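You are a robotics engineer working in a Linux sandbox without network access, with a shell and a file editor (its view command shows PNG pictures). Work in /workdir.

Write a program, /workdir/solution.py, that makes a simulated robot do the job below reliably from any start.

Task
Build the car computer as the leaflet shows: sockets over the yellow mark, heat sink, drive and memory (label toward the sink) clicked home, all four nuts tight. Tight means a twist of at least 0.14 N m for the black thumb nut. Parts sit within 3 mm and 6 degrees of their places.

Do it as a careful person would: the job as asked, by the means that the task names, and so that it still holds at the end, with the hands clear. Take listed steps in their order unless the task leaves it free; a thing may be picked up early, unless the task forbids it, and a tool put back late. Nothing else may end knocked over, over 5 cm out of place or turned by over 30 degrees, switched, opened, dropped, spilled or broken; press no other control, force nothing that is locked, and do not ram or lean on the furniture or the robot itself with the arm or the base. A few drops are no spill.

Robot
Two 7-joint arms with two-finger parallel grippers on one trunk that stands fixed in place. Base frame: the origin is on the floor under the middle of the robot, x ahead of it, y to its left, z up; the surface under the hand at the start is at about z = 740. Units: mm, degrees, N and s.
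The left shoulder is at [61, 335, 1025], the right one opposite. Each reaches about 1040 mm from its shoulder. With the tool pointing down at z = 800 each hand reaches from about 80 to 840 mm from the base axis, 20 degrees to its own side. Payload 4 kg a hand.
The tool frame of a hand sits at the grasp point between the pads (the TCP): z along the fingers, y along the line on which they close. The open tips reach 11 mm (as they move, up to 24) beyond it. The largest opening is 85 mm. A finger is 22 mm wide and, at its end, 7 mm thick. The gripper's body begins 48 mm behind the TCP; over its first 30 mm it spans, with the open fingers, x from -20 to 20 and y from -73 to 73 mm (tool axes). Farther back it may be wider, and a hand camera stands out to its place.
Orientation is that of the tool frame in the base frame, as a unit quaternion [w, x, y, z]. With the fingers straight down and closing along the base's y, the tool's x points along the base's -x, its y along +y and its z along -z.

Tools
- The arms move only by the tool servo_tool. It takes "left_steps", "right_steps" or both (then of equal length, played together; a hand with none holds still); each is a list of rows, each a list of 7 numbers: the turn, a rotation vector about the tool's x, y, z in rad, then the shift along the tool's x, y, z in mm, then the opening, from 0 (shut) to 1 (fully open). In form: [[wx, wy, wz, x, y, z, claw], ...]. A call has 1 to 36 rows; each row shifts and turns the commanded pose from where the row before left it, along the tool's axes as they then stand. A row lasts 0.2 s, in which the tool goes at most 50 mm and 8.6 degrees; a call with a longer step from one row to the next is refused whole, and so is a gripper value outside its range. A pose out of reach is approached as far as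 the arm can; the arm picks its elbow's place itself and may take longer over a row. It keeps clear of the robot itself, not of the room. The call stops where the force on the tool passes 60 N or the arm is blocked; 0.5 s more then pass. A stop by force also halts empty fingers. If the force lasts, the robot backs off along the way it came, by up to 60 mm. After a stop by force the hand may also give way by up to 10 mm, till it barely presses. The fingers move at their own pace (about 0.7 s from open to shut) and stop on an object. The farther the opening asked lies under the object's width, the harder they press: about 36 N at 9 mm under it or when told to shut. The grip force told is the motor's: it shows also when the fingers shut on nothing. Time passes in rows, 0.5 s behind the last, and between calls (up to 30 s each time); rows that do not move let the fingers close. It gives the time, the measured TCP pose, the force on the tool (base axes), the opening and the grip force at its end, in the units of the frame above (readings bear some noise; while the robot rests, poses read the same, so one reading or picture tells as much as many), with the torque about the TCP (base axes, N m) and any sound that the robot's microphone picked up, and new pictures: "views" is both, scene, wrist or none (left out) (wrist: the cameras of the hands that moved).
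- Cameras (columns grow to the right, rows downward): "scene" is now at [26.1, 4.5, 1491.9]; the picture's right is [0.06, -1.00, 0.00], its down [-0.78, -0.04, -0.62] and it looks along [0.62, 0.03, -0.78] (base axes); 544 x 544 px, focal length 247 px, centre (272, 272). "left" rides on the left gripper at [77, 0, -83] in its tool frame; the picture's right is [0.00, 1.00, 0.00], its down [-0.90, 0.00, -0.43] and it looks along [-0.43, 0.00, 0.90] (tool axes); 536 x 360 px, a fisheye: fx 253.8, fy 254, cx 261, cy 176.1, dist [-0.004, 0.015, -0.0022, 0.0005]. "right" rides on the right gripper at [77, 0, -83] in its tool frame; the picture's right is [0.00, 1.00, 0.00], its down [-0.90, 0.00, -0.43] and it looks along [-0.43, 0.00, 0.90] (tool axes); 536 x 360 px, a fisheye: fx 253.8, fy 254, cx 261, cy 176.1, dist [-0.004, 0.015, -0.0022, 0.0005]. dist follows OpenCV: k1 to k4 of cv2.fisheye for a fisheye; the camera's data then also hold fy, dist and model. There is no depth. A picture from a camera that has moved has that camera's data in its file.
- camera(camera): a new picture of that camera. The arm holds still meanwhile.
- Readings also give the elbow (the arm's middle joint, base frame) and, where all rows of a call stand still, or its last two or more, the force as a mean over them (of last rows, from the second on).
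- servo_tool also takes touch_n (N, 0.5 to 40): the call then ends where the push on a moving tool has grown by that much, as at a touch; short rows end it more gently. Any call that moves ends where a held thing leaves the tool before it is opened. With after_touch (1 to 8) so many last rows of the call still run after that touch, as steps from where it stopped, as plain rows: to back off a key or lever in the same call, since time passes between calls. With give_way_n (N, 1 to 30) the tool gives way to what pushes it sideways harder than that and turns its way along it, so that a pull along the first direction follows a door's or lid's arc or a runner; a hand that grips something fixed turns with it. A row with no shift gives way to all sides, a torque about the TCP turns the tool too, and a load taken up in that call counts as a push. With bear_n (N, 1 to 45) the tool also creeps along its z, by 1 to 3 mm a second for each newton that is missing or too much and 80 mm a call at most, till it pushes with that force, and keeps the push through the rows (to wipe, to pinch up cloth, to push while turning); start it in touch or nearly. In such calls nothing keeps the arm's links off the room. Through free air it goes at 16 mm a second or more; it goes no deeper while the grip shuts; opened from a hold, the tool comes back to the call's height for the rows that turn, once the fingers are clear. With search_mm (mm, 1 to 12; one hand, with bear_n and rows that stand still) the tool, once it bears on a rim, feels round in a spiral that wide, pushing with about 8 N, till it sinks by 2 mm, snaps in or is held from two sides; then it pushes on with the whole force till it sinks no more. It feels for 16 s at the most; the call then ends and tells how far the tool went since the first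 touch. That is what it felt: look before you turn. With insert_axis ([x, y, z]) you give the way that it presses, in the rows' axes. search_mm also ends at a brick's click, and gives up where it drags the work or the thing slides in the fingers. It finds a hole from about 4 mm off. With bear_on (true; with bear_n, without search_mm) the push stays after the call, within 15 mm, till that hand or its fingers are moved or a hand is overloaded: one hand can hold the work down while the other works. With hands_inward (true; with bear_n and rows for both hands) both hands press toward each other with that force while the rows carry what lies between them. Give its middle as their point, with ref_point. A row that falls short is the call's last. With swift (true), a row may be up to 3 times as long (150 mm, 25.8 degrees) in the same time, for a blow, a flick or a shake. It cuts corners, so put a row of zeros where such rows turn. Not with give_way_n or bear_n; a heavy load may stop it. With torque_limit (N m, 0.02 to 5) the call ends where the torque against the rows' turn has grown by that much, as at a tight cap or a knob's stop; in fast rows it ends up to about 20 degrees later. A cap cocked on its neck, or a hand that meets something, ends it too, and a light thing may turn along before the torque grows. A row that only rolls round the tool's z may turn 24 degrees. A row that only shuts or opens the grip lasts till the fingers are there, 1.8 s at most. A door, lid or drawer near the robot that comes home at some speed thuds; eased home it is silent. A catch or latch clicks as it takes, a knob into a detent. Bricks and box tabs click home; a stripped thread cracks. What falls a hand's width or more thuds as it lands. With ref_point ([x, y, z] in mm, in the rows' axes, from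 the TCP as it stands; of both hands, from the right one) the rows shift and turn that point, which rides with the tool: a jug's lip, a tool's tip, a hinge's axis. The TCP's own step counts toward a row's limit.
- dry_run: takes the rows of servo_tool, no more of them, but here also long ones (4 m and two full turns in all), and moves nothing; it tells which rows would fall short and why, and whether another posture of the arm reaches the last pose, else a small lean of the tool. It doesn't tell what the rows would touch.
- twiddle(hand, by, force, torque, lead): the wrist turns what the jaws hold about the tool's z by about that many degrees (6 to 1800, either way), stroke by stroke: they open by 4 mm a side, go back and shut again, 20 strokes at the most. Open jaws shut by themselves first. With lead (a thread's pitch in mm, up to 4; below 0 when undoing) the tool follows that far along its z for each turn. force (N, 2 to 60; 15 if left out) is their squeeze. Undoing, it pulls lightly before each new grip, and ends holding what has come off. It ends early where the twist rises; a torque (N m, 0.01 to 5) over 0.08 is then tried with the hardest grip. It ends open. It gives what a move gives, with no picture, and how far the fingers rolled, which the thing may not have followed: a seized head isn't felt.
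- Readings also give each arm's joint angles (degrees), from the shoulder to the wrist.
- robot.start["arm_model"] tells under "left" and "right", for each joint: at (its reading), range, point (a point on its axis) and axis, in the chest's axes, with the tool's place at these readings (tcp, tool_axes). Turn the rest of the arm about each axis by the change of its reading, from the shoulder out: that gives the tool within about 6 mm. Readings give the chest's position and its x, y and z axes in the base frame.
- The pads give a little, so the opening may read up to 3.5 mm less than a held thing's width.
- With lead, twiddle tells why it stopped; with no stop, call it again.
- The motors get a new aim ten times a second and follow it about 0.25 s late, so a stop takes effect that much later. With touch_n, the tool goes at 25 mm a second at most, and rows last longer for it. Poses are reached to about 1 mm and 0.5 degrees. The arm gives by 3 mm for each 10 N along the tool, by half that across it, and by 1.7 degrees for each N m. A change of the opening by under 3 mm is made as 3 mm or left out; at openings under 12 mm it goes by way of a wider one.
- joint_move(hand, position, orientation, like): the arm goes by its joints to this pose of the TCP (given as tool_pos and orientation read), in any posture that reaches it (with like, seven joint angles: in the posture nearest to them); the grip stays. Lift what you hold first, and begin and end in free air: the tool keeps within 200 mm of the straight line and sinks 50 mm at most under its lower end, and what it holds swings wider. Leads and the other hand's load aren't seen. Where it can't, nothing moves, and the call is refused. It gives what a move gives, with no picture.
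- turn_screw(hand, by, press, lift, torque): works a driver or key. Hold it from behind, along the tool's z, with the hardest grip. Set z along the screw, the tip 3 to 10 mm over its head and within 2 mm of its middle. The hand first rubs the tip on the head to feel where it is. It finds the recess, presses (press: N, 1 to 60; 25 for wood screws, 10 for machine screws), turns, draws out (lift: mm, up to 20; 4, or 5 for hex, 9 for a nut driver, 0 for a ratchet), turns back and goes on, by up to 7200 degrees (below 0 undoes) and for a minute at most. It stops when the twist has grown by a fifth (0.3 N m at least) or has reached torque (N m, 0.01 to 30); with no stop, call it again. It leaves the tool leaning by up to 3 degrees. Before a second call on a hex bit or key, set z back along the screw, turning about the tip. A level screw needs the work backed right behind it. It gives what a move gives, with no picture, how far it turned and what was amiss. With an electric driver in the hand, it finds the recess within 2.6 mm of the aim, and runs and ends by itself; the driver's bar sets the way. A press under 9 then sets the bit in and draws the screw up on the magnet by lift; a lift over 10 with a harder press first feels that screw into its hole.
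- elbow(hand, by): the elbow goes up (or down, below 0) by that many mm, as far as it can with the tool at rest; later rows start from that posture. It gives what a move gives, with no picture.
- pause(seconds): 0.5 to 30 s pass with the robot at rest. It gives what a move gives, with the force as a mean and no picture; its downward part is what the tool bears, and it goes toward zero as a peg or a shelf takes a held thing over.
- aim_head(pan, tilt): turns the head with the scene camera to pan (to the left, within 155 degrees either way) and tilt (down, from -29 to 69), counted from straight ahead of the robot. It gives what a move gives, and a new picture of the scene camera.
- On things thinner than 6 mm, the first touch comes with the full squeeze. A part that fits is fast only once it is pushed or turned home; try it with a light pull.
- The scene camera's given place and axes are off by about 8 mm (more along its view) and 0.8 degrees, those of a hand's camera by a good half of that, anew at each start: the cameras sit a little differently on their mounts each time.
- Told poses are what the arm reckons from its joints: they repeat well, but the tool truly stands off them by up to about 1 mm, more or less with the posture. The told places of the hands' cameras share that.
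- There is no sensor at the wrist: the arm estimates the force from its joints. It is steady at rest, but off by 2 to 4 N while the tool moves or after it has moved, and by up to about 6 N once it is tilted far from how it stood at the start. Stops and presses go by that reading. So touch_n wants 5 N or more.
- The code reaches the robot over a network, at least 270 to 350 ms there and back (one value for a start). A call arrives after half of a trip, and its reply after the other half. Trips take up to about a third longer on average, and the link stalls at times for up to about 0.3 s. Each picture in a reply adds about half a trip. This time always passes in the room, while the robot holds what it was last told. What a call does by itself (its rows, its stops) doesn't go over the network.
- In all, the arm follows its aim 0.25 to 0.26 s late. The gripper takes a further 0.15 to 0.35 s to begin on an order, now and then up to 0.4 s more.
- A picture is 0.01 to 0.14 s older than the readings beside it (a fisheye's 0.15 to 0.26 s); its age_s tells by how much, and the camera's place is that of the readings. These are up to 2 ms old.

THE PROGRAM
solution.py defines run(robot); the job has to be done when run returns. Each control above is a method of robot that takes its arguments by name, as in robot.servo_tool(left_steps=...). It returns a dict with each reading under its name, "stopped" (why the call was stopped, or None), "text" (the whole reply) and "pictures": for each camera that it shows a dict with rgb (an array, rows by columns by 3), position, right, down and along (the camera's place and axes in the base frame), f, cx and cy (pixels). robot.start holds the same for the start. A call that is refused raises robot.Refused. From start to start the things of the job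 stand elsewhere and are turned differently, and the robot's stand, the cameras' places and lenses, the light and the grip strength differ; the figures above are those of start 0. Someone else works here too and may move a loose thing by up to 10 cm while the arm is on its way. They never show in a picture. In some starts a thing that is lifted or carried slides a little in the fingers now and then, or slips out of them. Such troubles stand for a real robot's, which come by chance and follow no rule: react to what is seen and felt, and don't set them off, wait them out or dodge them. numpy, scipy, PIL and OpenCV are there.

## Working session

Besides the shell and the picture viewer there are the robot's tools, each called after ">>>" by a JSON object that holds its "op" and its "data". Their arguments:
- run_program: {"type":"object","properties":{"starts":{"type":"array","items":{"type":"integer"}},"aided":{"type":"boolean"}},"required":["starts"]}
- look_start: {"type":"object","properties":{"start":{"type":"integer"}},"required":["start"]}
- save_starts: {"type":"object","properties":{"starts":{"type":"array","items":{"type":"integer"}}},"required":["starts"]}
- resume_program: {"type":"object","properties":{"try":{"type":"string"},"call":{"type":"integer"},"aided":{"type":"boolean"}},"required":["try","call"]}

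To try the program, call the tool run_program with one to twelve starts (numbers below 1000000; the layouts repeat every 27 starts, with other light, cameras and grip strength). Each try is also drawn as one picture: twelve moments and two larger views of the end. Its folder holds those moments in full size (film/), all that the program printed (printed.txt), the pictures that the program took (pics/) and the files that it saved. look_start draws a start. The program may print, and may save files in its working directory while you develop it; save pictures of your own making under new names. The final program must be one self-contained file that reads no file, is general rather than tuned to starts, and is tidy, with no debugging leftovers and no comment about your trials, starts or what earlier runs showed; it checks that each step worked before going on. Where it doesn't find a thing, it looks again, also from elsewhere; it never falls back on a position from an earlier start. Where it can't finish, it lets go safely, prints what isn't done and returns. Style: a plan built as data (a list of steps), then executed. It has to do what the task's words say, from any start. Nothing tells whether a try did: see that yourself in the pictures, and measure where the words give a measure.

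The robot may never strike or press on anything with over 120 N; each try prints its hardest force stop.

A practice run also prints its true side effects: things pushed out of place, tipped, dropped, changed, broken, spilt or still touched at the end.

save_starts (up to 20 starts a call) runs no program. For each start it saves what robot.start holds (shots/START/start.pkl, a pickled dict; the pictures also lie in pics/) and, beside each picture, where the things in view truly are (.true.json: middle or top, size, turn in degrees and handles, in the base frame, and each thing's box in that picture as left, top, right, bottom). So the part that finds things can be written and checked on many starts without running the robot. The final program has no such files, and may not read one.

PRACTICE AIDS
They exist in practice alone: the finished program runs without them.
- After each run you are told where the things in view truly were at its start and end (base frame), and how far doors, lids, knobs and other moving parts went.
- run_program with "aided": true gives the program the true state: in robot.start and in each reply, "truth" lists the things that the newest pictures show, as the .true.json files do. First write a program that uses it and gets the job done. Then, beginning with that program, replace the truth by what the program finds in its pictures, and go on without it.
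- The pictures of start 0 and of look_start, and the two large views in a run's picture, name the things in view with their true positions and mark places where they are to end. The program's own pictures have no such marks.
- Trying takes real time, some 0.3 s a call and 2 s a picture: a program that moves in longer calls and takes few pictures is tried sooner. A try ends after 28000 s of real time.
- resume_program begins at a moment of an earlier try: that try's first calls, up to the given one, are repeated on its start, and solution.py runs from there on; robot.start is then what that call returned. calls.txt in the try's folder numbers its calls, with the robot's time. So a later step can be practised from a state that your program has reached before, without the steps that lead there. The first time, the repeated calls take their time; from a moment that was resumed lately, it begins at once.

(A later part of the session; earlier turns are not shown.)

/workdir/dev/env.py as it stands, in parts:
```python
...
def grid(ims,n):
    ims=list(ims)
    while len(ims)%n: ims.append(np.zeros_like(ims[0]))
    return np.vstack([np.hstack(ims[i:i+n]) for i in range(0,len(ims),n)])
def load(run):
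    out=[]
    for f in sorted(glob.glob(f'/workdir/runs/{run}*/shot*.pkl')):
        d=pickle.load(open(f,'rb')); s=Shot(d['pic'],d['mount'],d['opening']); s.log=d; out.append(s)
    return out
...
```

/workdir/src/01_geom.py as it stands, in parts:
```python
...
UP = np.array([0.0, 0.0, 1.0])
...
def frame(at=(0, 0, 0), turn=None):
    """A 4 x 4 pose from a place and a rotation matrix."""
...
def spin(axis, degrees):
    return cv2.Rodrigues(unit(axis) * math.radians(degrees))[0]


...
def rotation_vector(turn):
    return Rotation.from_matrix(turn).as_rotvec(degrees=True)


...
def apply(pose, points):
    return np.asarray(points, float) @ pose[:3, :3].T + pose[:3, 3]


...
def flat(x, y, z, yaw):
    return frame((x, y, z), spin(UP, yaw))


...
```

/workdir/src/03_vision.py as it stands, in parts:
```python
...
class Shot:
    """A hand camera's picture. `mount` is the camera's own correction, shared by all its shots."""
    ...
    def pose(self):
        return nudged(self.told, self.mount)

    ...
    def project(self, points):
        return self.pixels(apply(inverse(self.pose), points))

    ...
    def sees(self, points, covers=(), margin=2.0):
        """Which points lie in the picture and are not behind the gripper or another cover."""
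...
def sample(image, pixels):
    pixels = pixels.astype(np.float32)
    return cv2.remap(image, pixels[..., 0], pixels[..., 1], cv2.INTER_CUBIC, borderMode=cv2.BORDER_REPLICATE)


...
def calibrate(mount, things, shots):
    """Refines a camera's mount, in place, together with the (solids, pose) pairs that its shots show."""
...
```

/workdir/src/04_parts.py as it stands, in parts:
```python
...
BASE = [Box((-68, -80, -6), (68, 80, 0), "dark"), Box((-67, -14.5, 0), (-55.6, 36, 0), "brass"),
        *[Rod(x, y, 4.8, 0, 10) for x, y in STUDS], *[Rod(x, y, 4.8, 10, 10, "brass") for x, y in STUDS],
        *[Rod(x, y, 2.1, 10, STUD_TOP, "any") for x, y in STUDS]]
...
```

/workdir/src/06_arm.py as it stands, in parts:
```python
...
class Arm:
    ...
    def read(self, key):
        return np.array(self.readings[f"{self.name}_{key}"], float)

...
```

>>> {"op": "run_program", "data": {"starts": [1,2,3,4,8,20], "aided": true}}

```text
start 1: the program ran to its end; ended at 185 s after 107 calls; force stops 0; side effects: none; picture: runs/011_start1/film.png
truly, at the start (base frame, mm): computer base plate middle [678.0, -69.0, 789.0], turned 28.0 degrees; main board middle [791.0, 138.0, 771.0], turned -90.0 degrees; top plate with fan middle [790.0, -262.0, 771.0], turned -90.0 degrees; brass spacer middle [530.0, -161.0, 762.0], turned -26.0 degrees; brass spacer middle [660.0, -394.0, 762.0], turned -157.0 degrees; brass spacer middle [517.0, -268.0, 762.0], turned 159.0 degrees; brass spacer middle [700.0, -392.0, 762.0], turned 10.0 degrees; blue heat sink middle [627.0, 126.0, 765.0], turned 154.0 degrees; blue memory card middle [686.0, 183.0, 768.0], turned -90.0 degrees; red flash drive middle [626.0, 183.0, 771.0], turned -90.0 degrees; black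 thumb nut middle [544.0, -261.0, 747.0], turned -89.0 degrees; black thumb nut middle [544.0, -216.0, 747.0], turned 103.0 degrees; black thumb nut middle [617.0, -430.0, 747.0], turned -104.0 degrees; black thumb nut middle [586.0, -352.0, 759.0], turned 138.0 degrees
truly, at the end (base frame, mm): computer base plate middle [678.0, -69.0, 789.0], turned 28.0 degrees; main board middle [791.0, 138.0, 771.0], turned -90.0 degrees; top plate with fan middle [790.0, -262.0, 771.0], turned -90.0 degrees; brass spacer middle [530.0, -161.0, 762.0], turned -26.0 degrees; brass spacer middle [660.0, -394.0, 762.0], turned -157.0 degrees; brass spacer middle [517.0, -268.0, 762.0], turned 159.0 degrees; brass spacer middle [700.0, -392.0, 762.0], turned 10.0 degrees; blue heat sink middle [627.0, 126.0, 765.0], turned 154.0 degrees; blue memory card middle [686.0, 183.0, 768.0], turned -90.0 degrees; red flash drive middle [626.0, 183.0, 771.0], turned -90.0 degrees; black thumb nut middle [544.0, -261.0, 747.0], turned -89.0 degrees; black thumb nut middle [544.0, -216.0, 747.0], turned 103.0 degrees; black thumb nut middle [617.0, -430.0, 747.0], turned -104.0 degrees; black thumb nut middle [586.0, -352.0, 759.0], turned 138.0 degrees; green work shorts middle [682.0, 381.0, 773.0], its own corners (two of the hem, then the upper outer ends) [[672.0, 335.0, 741.0], [801.0, 344.0, 741.0], [800.0, 448.0, 745.0], [652.0, 474.0, 742.0]], the middle of its top edge [758.0, 401.0, 741.0], 18% lying open
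OFF (np.float64(3.468683465567584), np.float64(0.8606372043306698)) t=25.6 [651.6, -52.7, 886.3] F=[-0.5, -1.1, -1.2] T=[0.24, -0.09, 0.09] w=85.1 gf=0.1 stop= [] [33.3 57.6  2.1 42.9 -2.2 72.1  2. ] (array([ 3.32440357e+01,  5.74928984e+01,  0.00000000e+00,  4.26995991e+01,
       -1.12563561e-15,  7.18075025e+01,  1.29090217e-14]), np.float64(49.35895337844886))
done 184.5

start 2: the program ran to its end; ended at 187 s after 107 calls; force stops 0; side effects: none; picture: runs/011_start2/film.png
truly, at the start (base frame, mm): computer base plate middle [594.0, 17.0, 789.0], turned -91.0 degrees; main board middle [682.0, 216.0, 771.0], turned -91.0 degrees; top plate with fan middle [676.0, -184.0, 771.0], turned -91.0 degrees; brass spacer middle [447.0, -26.0, 762.0], turned 6.0 degrees; brass spacer middle [500.0, -151.0, 774.0], turned -124.0 degrees; brass spacer middle [466.0, 28.0, 762.0], turned 20.0 degrees; brass spacer middle [499.0, -98.0, 774.0], turned -134.0 degrees; blue heat sink middle [646.0, 326.0, 762.0], turned -3.0 degrees; blue memory card middle [578.0, 263.0, 768.0], turned -91.0 degrees; red flash drive middle [518.0, 263.0, 771.0], turned -91.0 degrees; black thumb nut middle [502.0, -3.0, 759.0], turned 88.0 degrees; black thumb nut middle [437.0, -160.0, 747.0], turned -43.0 degrees; black thumb nut middle [516.0, -236.0, 759.0], turned 45.0 degrees; black thumb nut middle [428.0, -231.0, 747.0], turned 3.0 degrees; grey work board middle [614.0, 17.0, 753.0], turned -91.0 degrees
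truly, at the end (base frame, mm): computer base plate middle [594.0, 17.0, 789.0], turned -91.0 degrees; main board middle [682.0, 216.0, 771.0], turned -91.0 degrees; top plate with fan middle [676.0, -184.0, 771.0], turned -91.0 degrees; brass spacer middle [447.0, -26.0, 762.0], turned 6.0 degrees; brass spacer middle [500.0, -151.0, 774.0], turned -124.0 degrees; brass spacer middle [466.0, 28.0, 762.0], turned 20.0 degrees; brass spacer middle [499.0, -98.0, 774.0], turned -134.0 degrees; blue heat sink middle [646.0, 326.0, 762.0], turned -3.0 degrees; blue memory card middle [578.0, 263.0, 768.0], turned -91.0 degrees; red flash drive middle [518.0, 263.0, 771.0], turned -91.0 degrees; black thumb nut middle [502.0, -3.0, 759.0], turned 88.0 degrees; black thumb nut middle [437.0, -160.0, 747.0], turned -43.0 degrees; black thumb nut middle [516.0, -236.0, 759.0], turned 45.0 degrees; black thumb nut middle [428.0, -231.0, 747.0], turned 3.0 degrees; green work shorts middle [582.0, 481.0, 773.0], its own corners (two of the hem, then the upper outer ends) [[572.0, 435.0, 741.0], [701.0, 444.0, 741.0], [700.0, 549.0, 745.0], [552.0, 574.0, 742.0]], the middle of its top edge [658.0, 501.0, 741.0], 18% lying open
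done 186.9

start 3: the program ran to its end; ended at 191 s after 107 calls; force stops 0; side effects: none; picture: runs/011_start3/film.png
truly, at the start (base frame, mm): computer base plate middle [588.0, 22.0, 789.0], turned -90.0 degrees; main board middle [672.0, 222.0, 771.0], turned -90.0 degrees; top plate with fan middle [673.0, -178.0, 771.0], turned -90.0 degrees; brass spacer middle [510.0, -130.0, 774.0], turned 116.0 degrees; brass spacer middle [431.0, -29.0, 762.0], turned -175.0 degrees; brass spacer middle [440.0, 32.0, 746.0], turned -88.0 degrees; brass spacer middle [435.0, -87.0, 762.0], turned -145.0 degrees; blue heat sink middle [502.0, 334.0, 761.0], turned -135.0 degrees; blue memory card middle [568.0, 267.0, 768.0], turned -90.0 degrees; red flash drive middle [508.0, 267.0, 771.0], turned -90.0 degrees; black thumb nut middle [570.0, -296.0, 747.0], turned -33.0 degrees; black thumb nut middle [433.0, -191.0, 747.0], turned 140.0 degrees; black thumb nut middle [501.0, -298.0, 747.0], turned -121.0 degrees; black thumb nut middle [450.0, -322.0, 747.0], turned -29.0 degrees; grey work board middle [608.0, 22.0, 753.0], turned -90.0 degrees; computer leaflet middle [874.0, 28.0, 873.0], turned -92.0 degrees
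truly, at the end (base frame, mm): computer base plate middle [588.0, 22.0, 789.0], turned -90.0 degrees; main board middle [672.0, 222.0, 771.0], turned -90.0 degrees; top plate with fan middle [673.0, -178.0, 771.0], turned -90.0 degrees; brass spacer middle [510.0, -130.0, 774.0], turned 116.0 degrees; brass spacer middle [431.0, -29.0, 762.0], turned -175.0 degrees; brass spacer middle [440.0, 32.0, 746.0], turned -88.0 degrees; brass spacer middle [435.0, -87.0, 762.0], turned -145.0 degrees; blue heat sink middle [502.0, 334.0, 761.0], turned -135.0 degrees; blue memory card middle [568.0, 267.0, 768.0], turned -90.0 degrees; red flash drive middle [508.0, 267.0, 771.0], turned -90.0 degrees; black thumb nut middle [570.0, -296.0, 747.0], turned -33.0 degrees; black thumb nut middle [433.0, -191.0, 747.0], turned 140.0 degrees; black thumb nut middle [501.0, -298.0, 747.0], turned -121.0 degrees; black thumb nut middle [450.0, -322.0, 747.0], turned -29.0 degrees; green work shorts middle [582.0, 481.0, 773.0], its own corners (two of the hem, then the upper outer ends) [[572.0, 435.0, 741.0], [701.0, 444.0, 741.0], [700.0, 548.0, 745.0], [552.0, 574.0, 742.0]], the middle of its top edge [658.0, 501.0, 741.0], 18% lying open
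done 191.2

start 4: the program ran to its end; ended at 192 s after 107 calls; force stops 0; side effects: none; picture: runs/011_start4/film.png
truly, at the start (base frame, mm): computer base plate middle [648.0, -83.0, 789.0], turned -91.0 degrees; main board middle [738.0, 115.0, 771.0], turned -91.0 degrees; top plate with fan middle [728.0, -285.0, 771.0], turned -91.0 degrees; brass spacer middle [461.0, -220.0, 762.0], turned 120.0 degrees; brass spacer middle [498.0, -281.0, 762.0], turned 175.0 degrees; brass spacer middle [528.0, -177.0, 774.0], turned 57.0 degrees; brass spacer middle [575.0, -285.0, 774.0], turned -108.0 degrees; blue heat sink middle [633.0, 34.0, 765.0], turned 4.0 degrees; blue memory card middle [634.0, 162.0, 768.0], turned -91.0 degrees; red flash drive middle [574.0, 164.0, 771.0], turned -91.0 degrees; black thumb nut middle [535.0, -134.0, 759.0], turned 60.0 degrees; black thumb nut middle [477.0, -73.0, 747.0], turned -128.0 degrees; black thumb nut middle [468.0, -331.0, 747.0], turned 107.0 degrees; black thumb nut middle [538.0, -390.0, 749.0], turned 104.0 degrees; grey work board middle [668.0, -84.0, 753.0], turned -91.0 degrees
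truly, at the end (base frame, mm): computer base plate middle [648.0, -83.0, 789.0], turned -91.0 degrees; main board middle [738.0, 115.0, 771.0], turned -91.0 degrees; top plate with fan middle [728.0, -285.0, 771.0], turned -91.0 degrees; brass spacer middle [461.0, -220.0, 762.0], turned 120.0 degrees; brass spacer middle [498.0, -281.0, 762.0], turned 175.0 degrees; brass spacer middle [528.0, -177.0, 774.0], turned 57.0 degrees; brass spacer middle [575.0, -285.0, 774.0], turned -108.0 degrees; blue heat sink middle [633.0, 34.0, 765.0], turned 4.0 degrees; blue memory card middle [634.0, 162.0, 768.0], turned -91.0 degrees; red flash drive middle [574.0, 164.0, 771.0], turned -91.0 degrees; black thumb nut middle [535.0, -134.0, 759.0], turned 60.0 degrees; black thumb nut middle [477.0, -73.0, 747.0], turned -128.0 degrees; black thumb nut middle [468.0, -331.0, 747.0], turned 107.0 degrees; black thumb nut middle [538.0, -390.0, 749.0], turned 104.0 degrees; green work shorts middle [632.0, 381.0, 773.0], its own corners (two of the hem, then the upper outer ends) [[622.0, 335.0, 741.0], [751.0, 344.0, 741.0], [750.0, 449.0, 745.0], [602.0, 474.0, 742.0]], the middle of its top edge [708.0, 401.0, 741.0], 18% lying open
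done 191.6

start 8: the program ran to its end; ended at 190 s after 107 calls; force stops 0; side effects: none; picture: runs/011_start8/film.png
truly, at the start (base frame, mm): computer base plate middle [588.0, 22.0, 789.0], turned -90.0 degrees; main board middle [672.0, 222.0, 771.0], turned -90.0 degrees; top plate with fan middle [673.0, -178.0, 771.0], turned -90.0 degrees; brass spacer middle [435.0, -15.0, 762.0], turned 174.0 degrees; brass spacer middle [441.0, 18.0, 762.0], turned -97.0 degrees; brass spacer middle [487.0, -1.0, 774.0], turned -162.0 degrees; brass spacer middle [444.0, -162.0, 762.0], turned 112.0 degrees; blue heat sink middle [509.0, 318.0, 765.0], turned 13.0 degrees; blue memory card middle [568.0, 267.0, 768.0], turned -90.0 degrees; red flash drive middle [508.0, 267.0, 771.0], turned -90.0 degrees; black thumb nut middle [611.0, -305.0, 751.0], turned 134.0 degrees; black thumb nut middle [469.0, -124.0, 759.0], turned 115.0 degrees; black thumb nut middle [475.0, -245.0, 759.0], turned -69.0 degrees; black thumb nut middle [428.0, -248.0, 747.0], turned -69.0 degrees; green work shorts middle [582.0, 481.0, 773.0], its own corners (two of the hem, then the upper outer ends) [[572.0, 435.0, 741.0], [701.0, 444.0, 741.0], [700.0, 549.0, 745.0], [552.0, 574.0, 742.0]], the middle of its top edge [658.0, 501.0, 741.0], 18% lying open; grey work board middle [608.0, 22.0, 753.0], turned -90.0 degrees
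truly, at the end (base frame, mm): computer base plate middle [588.0, 22.0, 789.0], turned -90.0 degrees; main board middle [672.0, 222.0, 771.0], turned -90.0 degrees; top plate with fan middle [673.0, -178.0, 771.0], turned -90.0 degrees; brass spacer middle [435.0, -15.0, 762.0], turned 174.0 degrees; brass spacer middle [441.0, 18.0, 762.0], turned -97.0 degrees; brass spacer middle [487.0, -1.0, 774.0], turned -162.0 degrees; brass spacer middle [444.0, -162.0, 762.0], turned 112.0 degrees; blue heat sink middle [509.0, 318.0, 765.0], turned 13.0 degrees; blue memory card middle [568.0, 267.0, 768.0], turned -90.0 degrees; red flash drive middle [508.0, 267.0, 771.0], turned -90.0 degrees; black thumb nut middle [611.0, -305.0, 751.0], turned 134.0 degrees; black thumb nut middle [469.0, -124.0, 759.0], turned 115.0 degrees; black thumb nut middle [475.0, -245.0, 759.0], turned -69.0 degrees; black thumb nut middle [428.0, -248.0, 747.0], turned -69.0 degrees; green work shorts middle [582.0, 481.0, 773.0], its own corners (two of the hem, then the upper outer ends) [[572.0, 435.0, 741.0], [701.0, 444.0, 741.0], [700.0, 549.0, 745.0], [552.0, 574.0, 742.0]], the middle of its top edge [658.0, 501.0, 741.0], 18% lying open
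done 190.0

start 20: the program ran to its end; ended at 184 s after 107 calls; force stops 0; side effects: none; picture: runs/011_start20/film.png
truly, at the start (base frame, mm): computer base plate middle [459.0, 31.0, 786.0], turned -83.0 degrees; main board middle [672.0, 222.0, 771.0], turned -90.0 degrees; top plate with fan middle [673.0, -178.0, 771.0], turned -90.0 degrees; brass spacer middle [596.0, -83.0, 774.0], turned -73.0 degrees; brass spacer middle [507.0, -156.0, 774.0], turned 180.0 degrees; brass spacer middle [491.0, -123.0, 774.0], turned 102.0 degrees; brass spacer middle [561.0, -270.0, 774.0], turned 29.0 degrees; blue heat sink middle [433.0, 203.0, 753.0], turned -46.0 degrees; blue memory card middle [568.0, 267.0, 768.0], turned -90.0 degrees; red flash drive middle [508.0, 267.0, 771.0], turned -90.0 degrees; black thumb nut middle [538.0, -112.0, 759.0], turned -10.0 degrees; black thumb nut middle [435.0, -142.0, 747.0], turned -164.0 degrees; black thumb nut middle [466.0, -294.0, 751.0], turned 144.0 degrees; black thumb nut middle [481.0, -325.0, 747.0], turned 138.0 degrees; grey work board middle [608.0, 22.0, 753.0], turned -90.0 degrees
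truly, at the end (base frame, mm): computer base plate middle [459.0, 31.0, 786.0], turned -83.0 degrees; main board middle [672.0, 222.0, 771.0], turned -90.0 degrees; top plate with fan middle [673.0, -178.0, 771.0], turned -90.0 degrees; brass spacer middle [596.0, -83.0, 774.0], turned -73.0 degrees; brass spacer middle [507.0, -156.0, 774.0], turned 180.0 degrees; brass spacer middle [491.0, -123.0, 774.0], turned 102.0 degrees; brass spacer middle [561.0, -270.0, 774.0], turned 29.0 degrees; blue heat sink middle [433.0, 203.0, 753.0], turned -46.0 degrees; blue memory card middle [568.0, 267.0, 768.0], turned -90.0 degrees; red flash drive middle [508.0, 267.0, 771.0], turned -90.0 degrees; black thumb nut middle [538.0, -112.0, 759.0], turned -10.0 degrees; black thumb nut middle [435.0, -142.0, 747.0], turned -164.0 degrees; black thumb nut middle [466.0, -294.0, 751.0], turned 144.0 degrees; black thumb nut middle [481.0, -325.0, 747.0], turned 138.0 degrees; green work shorts middle [582.0, 481.0, 773.0], its own corners (two of the hem, then the upper outer ends) [[572.0, 435.0, 741.0], [701.0, 444.0, 741.0], [700.0, 549.0, 745.0], [552.0, 574.0, 742.0]], the middle of its top edge [658.0, 501.0, 741.0], 18% lying open
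done 184.3
```

```bash
ls /workdir/runs
```

```text
002_start1
004_start3
005_start1
006_start3
007_start3
008_start7
009_start7
010_start7
011_start1
011_start2
011_start20
011_start3
011_start4
011_start8
```

```bash
cd /workdir; cat > dev/t.py <<'E'
exec(open('/workdir/dev/env.py').read())
ims=[]
for r in ('011_start1','011_start2','011_start4','011_start20'):
    S=[s for s in load(r+'/../'+r[:-1]) ] if 0 else None
def load2(r):
    out=[]
    for f in sorted(glob.glob(f'/workdir/runs/{r}/shot*.pkl')):
        d=pickle.load(open(f,'rb')); s=Shot(d['pic'],d['mount'],d['opening']); s.log=d; out.append(s)
    return out
for r in ('011_start1','011_start2','011_start3','011_start20'):
    S=[s for s in load2(r) if s.log['tag']=='survey']
    ims+=[np.clip(S[i].image,0,255).astype(np.uint8)[:,:,::-1] for i in (1,4,7)]
cv2.imwrite('v/a.png',grid(ims,3))
E
python3 dev/t.py; sed -i "s#runs/{run}\*/shot#runs/{run}/shot#" dev/env.py
```

```text
(no output)
```

View /workdir/v/a.png

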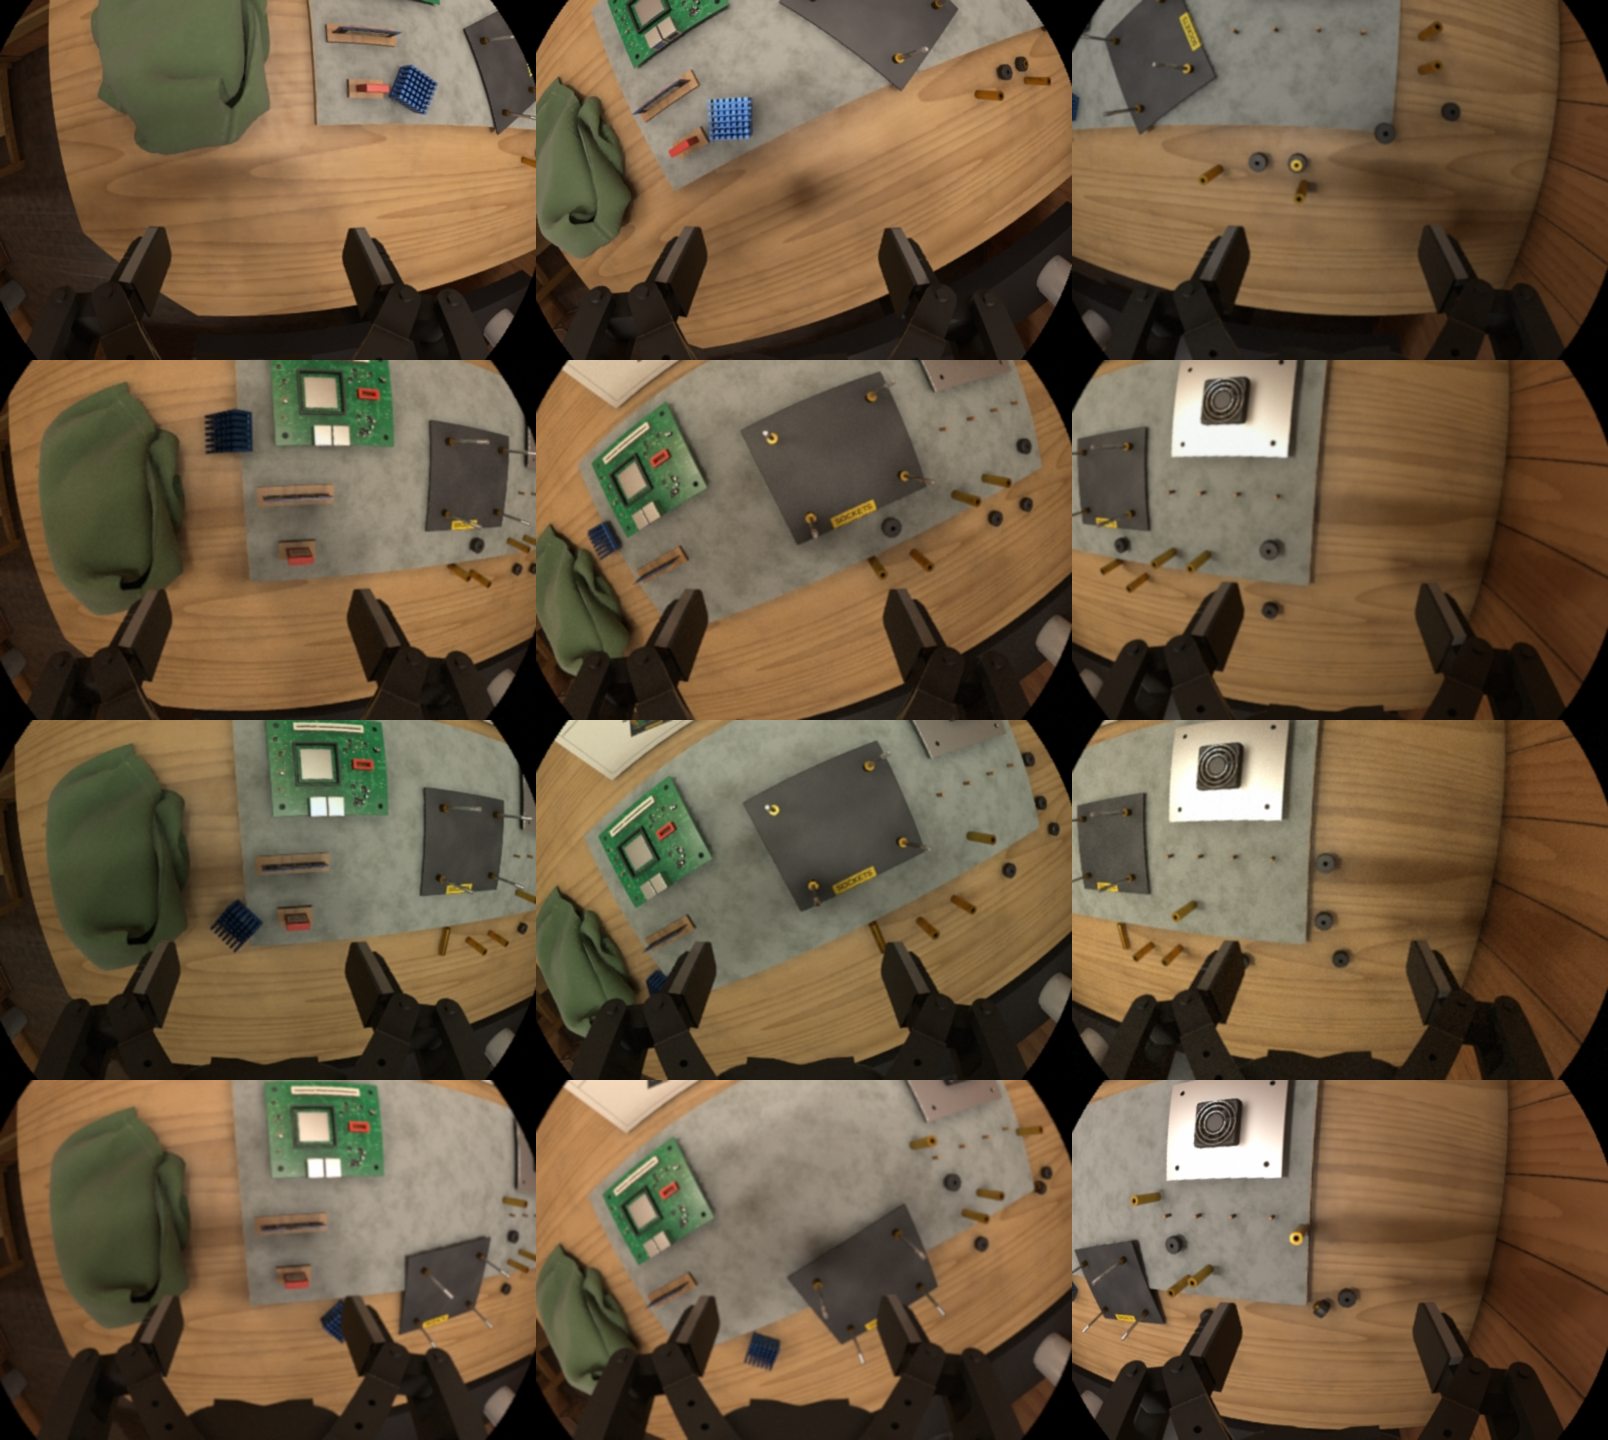

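```bash
cd /workdir; cat > dev/cal_off.py <<'E'
exec(open('/workdir/dev/env.py').read())
import time
out=pickle.load(open('dev/mounts.pkl','rb')) if os.path.exists('dev/mounts.pkl') else {}
for d in sorted(glob.glob('runs/01[12]_start*')):
    r=os.path.basename(d)
    if r in out: continue
    S=load(r); T=pickle.load(open(d+'/truth.pkl','rb'))
    t=[t for t in T if t['name']=='computer base plate'][0]
    g=flat(t['centre'][0],t['centre'][1],t['centre'][2]-31,t['yaw']+90)
    if t['tilt']: g=frame((463,31,755),spin((0,1,0),-8)@spin(UP,7))
    out[r]={}
    for h in ('left','right'):
        m=np.zeros(6); C=[s for s in S if s.log['hand']==h and s.log['tag']=='cal']
        for s in C: s.mount=m
        t0=time.time(); (p,),q=calibrate(m,[(BASE,g)],C)
        print(r,h,m.round(2),p[:3,3].round(2),rotation_vector(p[:3,:3]).round(2),round(q,2),t['centre'],round(time.time()-t0,1))
        out[r][h]=m; out[r][h+'_base']=p
pickle.dump(out,open('dev/mounts.pkl','wb'))
E
python3 dev/cal_off.py
cat >> dev/env.py <<'E'
def loadcal(r):
    M=pickle.load(open('/workdir/dev/mounts.pkl','rb'))[r]; S=load(r)
    for s in S: s.mount=M[s.log['hand']]
    return S,pickle.load(open(f'/workdir/runs/{r}/truth.pkl','rb')),M
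RUNS=[os.path.basename(d) for d in sorted(glob.glob('/workdir/runs/01[12]_start*'))]
E
cat > dev/t.py <<'E'
exec(open('/workdir/dev/env.py').read())
import collections
D=collections.defaultdict(list)
for r in RUNS:
    S,T,M=loadcal(r)
    mb=[t for t in T if t['name']=='main board'][0]['centre']; wx,wy=mb[0]-64,mb[1]-200
    P=collections.defaultdict(list)
    for t in T:
        if 'centre' not in t or 'yaw' not in t: continue
        c=np.array(t['centre'],float); n=t['name']
        if 'spacer' in n: P['spacer']+=[c+(0,0,z) for z in ((-10,0,10) if not t['tilt'] else (0,))]
        if 'nut' in n: P['nut']+=[c+(x,y,2) for x,y in ((5,5),(-5,5),(5,-5),(-5,-5))]
        if 'sink' in n: P['sink']+=[c+(x,y,0) for x in(-9,0,9) for y in (-9,0,9)]
        if 'drive' in n: P['drive']+=[c+(0,y,15) for y in (-8,0,8)]; P['holder']+=[c+(x,y,-12) for x in (-7,7) for y in (-17,17)]
        if 'card' in n: P['card']+=[c+(0,y,z) for y in (-28,28) for z in (0,12)]
        if 'main' in n: P['pcb']+=[c+(x,y,-7) for x,y in ((-30,-40),(20,-50),(0,55),(-35,-20))]
        if 'top plate' in n: P['plate']+=[c+(x,y,-6) for x in(-40,40) for y in (-40,40)]; P['fan']+=[c+(x,y,7) for x in(-18,0,18) for y in (-18,18)]
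        if 'shorts' in n: P['shorts']+=[c+(0,0,0)]
    b=M['left_base']; P['base']=list(apply(b,[(x,y,0) for x in(-25,25) for y in (-30,30)])); P['label']=list(apply(b,[(-61,y,0) for y in range(-10,33,4)]))
    P['work']=[(wx+x,wy+y,752) for x in (90,120) for y in (-60,0,60,100)]
    P['wood']=[(wx+x,wy+y,740) for x in (-330,-250) for y in (-300,-150,150,300)]
    for h in ('left','right'):
        C={}
        for k,pts in P.items():
            v=[]
            for s in S:
                if s.log['hand']!=h: continue
                pts=np.array(pts,float); ok=s.sees(pts)&(np.linalg.norm(pts-s.pose[:3,3],axis=1)<400)
                if ok.any(): v.append(sample(s.image,s.project(pts[ok])[None])[0])
            if v: C[k]=np.log(np.maximum(np.concatenate(v),0)+4)
        ref=np.median(C['work'],0); wood=np.median(C['wood'],0); print(r,h,np.exp(ref).round(),np.exp(wood).round(),(wood-ref).round(2))
        for k,v in C.items():
            v=v-ref; D[k].append(np.c_[v[:,0]-v[:,1],v[:,2]-v[:,1],v[:,1]])
np.set_printoptions(suppress=True,linewidth=200)
for k,v in D.items():
    v=np.concatenate(v); print(f'{k:7s}',len(v),*[np.percentile(v[:,i],[3,15,50,85,97]).round(2) for i in range(3)])
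E
python3 dev/t.py
```

```text
011_start1 left [ 1.67 -2.46  3.3  -0.08  0.37 -0.2 ] [677.11 -70.12 756.85] [-5.0000e-02 -8.0000e-02  1.1835e+02] 0.85 [678.0, -69.0, 789.0] 0.5
011_start1 right [ 0.23 -1.86  0.18 -0.05 -0.1   0.56] [678.62 -69.64 756.93] [-1.400e-01 -9.000e-02  1.182e+02] 0.81 [678.0, -69.0, 789.0] 0.5
011_start2 left [ 0.79 -2.85  5.68 -0.28  0.18  0.37] [594.39  17.57 757.65] [ 0.13 -0.09 -1.09] 0.81 [594.0, 17.0, 789.0] 0.5
011_start2 right [ 1.85  0.47  2.    0.44  0.06 -0.07] [594.9   16.95 756.58] [ 0.12 -0.04 -0.96] 0.83 [594.0, 17.0, 789.0] 0.5
011_start20 left [ -0.78   1.39 -10.41   0.14   0.17  -0.02] [462.62  30.24 754.05] [-0.5  -8.03  7.47] 0.75 [459.0, 31.0, 786.0] 0.5
011_start20 right [3.15 0.3  1.71 0.25 0.15 0.06] [463.57  30.94 754.22] [-0.4  -7.95  7.8 ] 0.84 [459.0, 31.0, 786.0] 0.5
011_start3 left [-1.15 -0.71 -3.46 -0.2   0.2  -0.13] [587.39  21.65 757.71] [0.01 0.15 0.05] 0.87 [588.0, 22.0, 789.0] 0.5
011_start3 right [ 4.12  0.31 -6.4   0.3   0.21  0.26] [588.44  21.79 757.12] [0.15 0.08 0.13] 0.81 [588.0, 22.0, 789.0] 0.5
011_start4 left [ 1.83  1.39  5.03  0.14 -0.05  0.17] [648.37 -83.63 758.02] [-0.03 -0.07 -1.44] 0.84 [648.0, -83.0, 789.0] 0.5
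011_start4 right [-1.53  2.75 -1.85 -0.1   0.48 -0.07] [648.81 -83.41 756.96] [ 0.04  0.   -1.07] 0.83 [648.0, -83.0, 789.0] 0.5
011_start8 left [ 1.05 -1.48  2.42  0.17 -0.08  0.33] [588.24  23.32 757.1 ] [-0.07 -0.   -0.09] 0.84 [588.0, 22.0, 789.0] 0.5
011_start8 right [-0.85 -1.15 -7.05  0.05  0.33 -0.85] [587.3   22.09 756.77] [ 0.03 -0.07  0.66] 0.83 [588.0, 22.0, 789.0] 0.5
011_start1 left [172. 162. 144.] [177. 131.  88.] [ 0.03 -0.21 -0.49]
011_start1 right [137. 136. 125.] [133. 103.  69.] [-0.03 -0.28 -0.59]
011_start2 left [153. 143. 122.] [155. 114.  71.] [ 0.01 -0.23 -0.55]
011_start2 right [151. 144. 124.] [146. 109.  68.] [-0.04 -0.28 -0.59]
011_start20 left [158. 147. 131.] [153. 111.  71.] [-0.03 -0.28 -0.61]
011_start20 right [166. 158. 145.] [173. 130.  88.] [ 0.04 -0.2  -0.5 ]
011_start3 left [137. 137. 118.] [139. 108.  66.] [ 0.01 -0.24 -0.58]
011_start3 right [160. 155. 131.] [159. 122.  76.] [-0.01 -0.24 -0.54]
011_start4 left [183. 173. 149.] [190. 144.  94.] [ 0.04 -0.19 -0.46]
011_start4 right [184. 174. 152.] [170. 127.  81.] [-0.08 -0.32 -0.63]
011_start8 left [154. 140. 119.] [149. 106.  64.] [-0.03 -0.28 -0.62]
011_start8 right [159. 149. 127.] [166. 121.  77.] [ 0.04 -0.21 -0.5 ]
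pcb     401 [-1.03 -0.91 -0.64 -0.17 -0.04] [-0.45 -0.41 -0.35 -0.11  0.  ] [-0.96 -0.61 -0.33 -0.17  0.07]
plate   399 [-0.05  0.03  0.09  0.13  0.2 ] [-0.11 -0.03 -0.    0.03  0.14] [-0.72 -0.48 -0.35  0.2   0.52]
fan     595 [-0.01  0.04  0.08  0.12  0.17] [-0.1  -0.06 -0.01  0.02  0.07] [-1.46 -1.23 -0.94 -0.5  -0.13]
spacer  1821 [0.16 0.25 0.35 0.52 0.58] [-1.93 -1.73 -1.2  -0.91 -0.46] [-1.32 -1.06 -0.81 -0.61  0.03]
sink    953 [-0.79 -0.6  -0.43 -0.33 -0.15] [0.24 0.43 0.53 0.66 0.86] [-2.37 -1.88 -1.34 -0.82 -0.27]
card    415 [-0.17 -0.06  0.09  0.2   0.27] [-0.27 -0.16  0.06  0.23  0.33] [-1.98 -1.68 -1.07 -0.55 -0.31]
drive   273 [0.55 0.86 1.06 1.18 1.26] [-0.21 -0.16 -0.1  -0.03  0.01] [-1.37 -1.11 -0.9  -0.7  -0.14]
holder  398 [0.11 0.19 0.25 0.32 0.99] [-0.36 -0.32 -0.26 -0.14 -0.05] [-1.32 -0.76 -0.35 -0.15 -0.01]
nut     2151 [0.03 0.04 0.1  0.2  0.34] [-0.52 -0.15 -0.02  0.03  0.05] [-1.98 -1.65 -1.28 -0.85 -0.4 ]
base    669 [0.01 0.02 0.03 0.06 0.09] [-0.01  0.02  0.04  0.05  0.06] [-1.2  -0.93 -0.69 -0.51 -0.39]
label   2007 [0.07 0.11 0.16 0.2  0.24] [-1.56 -1.25 -0.94 -0.74 -0.57] [-0.65 -0.36 -0.08  0.11  0.21]
work    818 [-0.01 -0.01  0.    0.01  0.03] [-0.03 -0.01 -0.    0.01  0.02] [-0.29 -0.13  0.    0.08  0.13]
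wood    570 [0.21 0.23 0.24 0.26 0.32] [-0.39 -0.35 -0.32 -0.29 -0.26] [-0.76 -0.47 -0.25 -0.14 -0.05]
```

```bash
cd /workdir; cat >> dev/env.py <<'E'
def crop(s,p,sc=3,sz=(300,300)):
    q=s.project(np.array([p],float))[0]
    im=cv2.resize(np.clip(s.image,0,255).astype(np.uint8)[:,:,::-1],None,fx=sc,fy=sc,interpolation=cv2.INTER_CUBIC)
    return cv2.getRectSubPix(im,sz,(float(q[0]*sc),float(q[1]*sc)))
E
cat > dev/t.py <<'E'
exec(open('/workdir/dev/env.py').read())
ims=[];ims2=[]
for r in RUNS:
    S,T,M=loadcal(r)
    t=[t for t in T if 'sink' in t['name']][0]
    ims+=[crop(s,t['centre'],2.8) for s in S if s.log['tag']==t['name']]
    for t in T:
        if ('nut' in t['name'] or 'spacer' in t['name']) and t['tilt']:
            C=sorted([s for s in S if s.log['tag']==t['name']],key=lambda s:np.linalg.norm(s.project(np.array([t['centre']],float))[0]-(261,140)))[:2]
            ims2+=[crop(s,t['centre'],4) for s in C]
cv2.imwrite('v/a.png',grid(ims+ims2,6))
E
python3 dev/t.py
```

```text
(no output)
```

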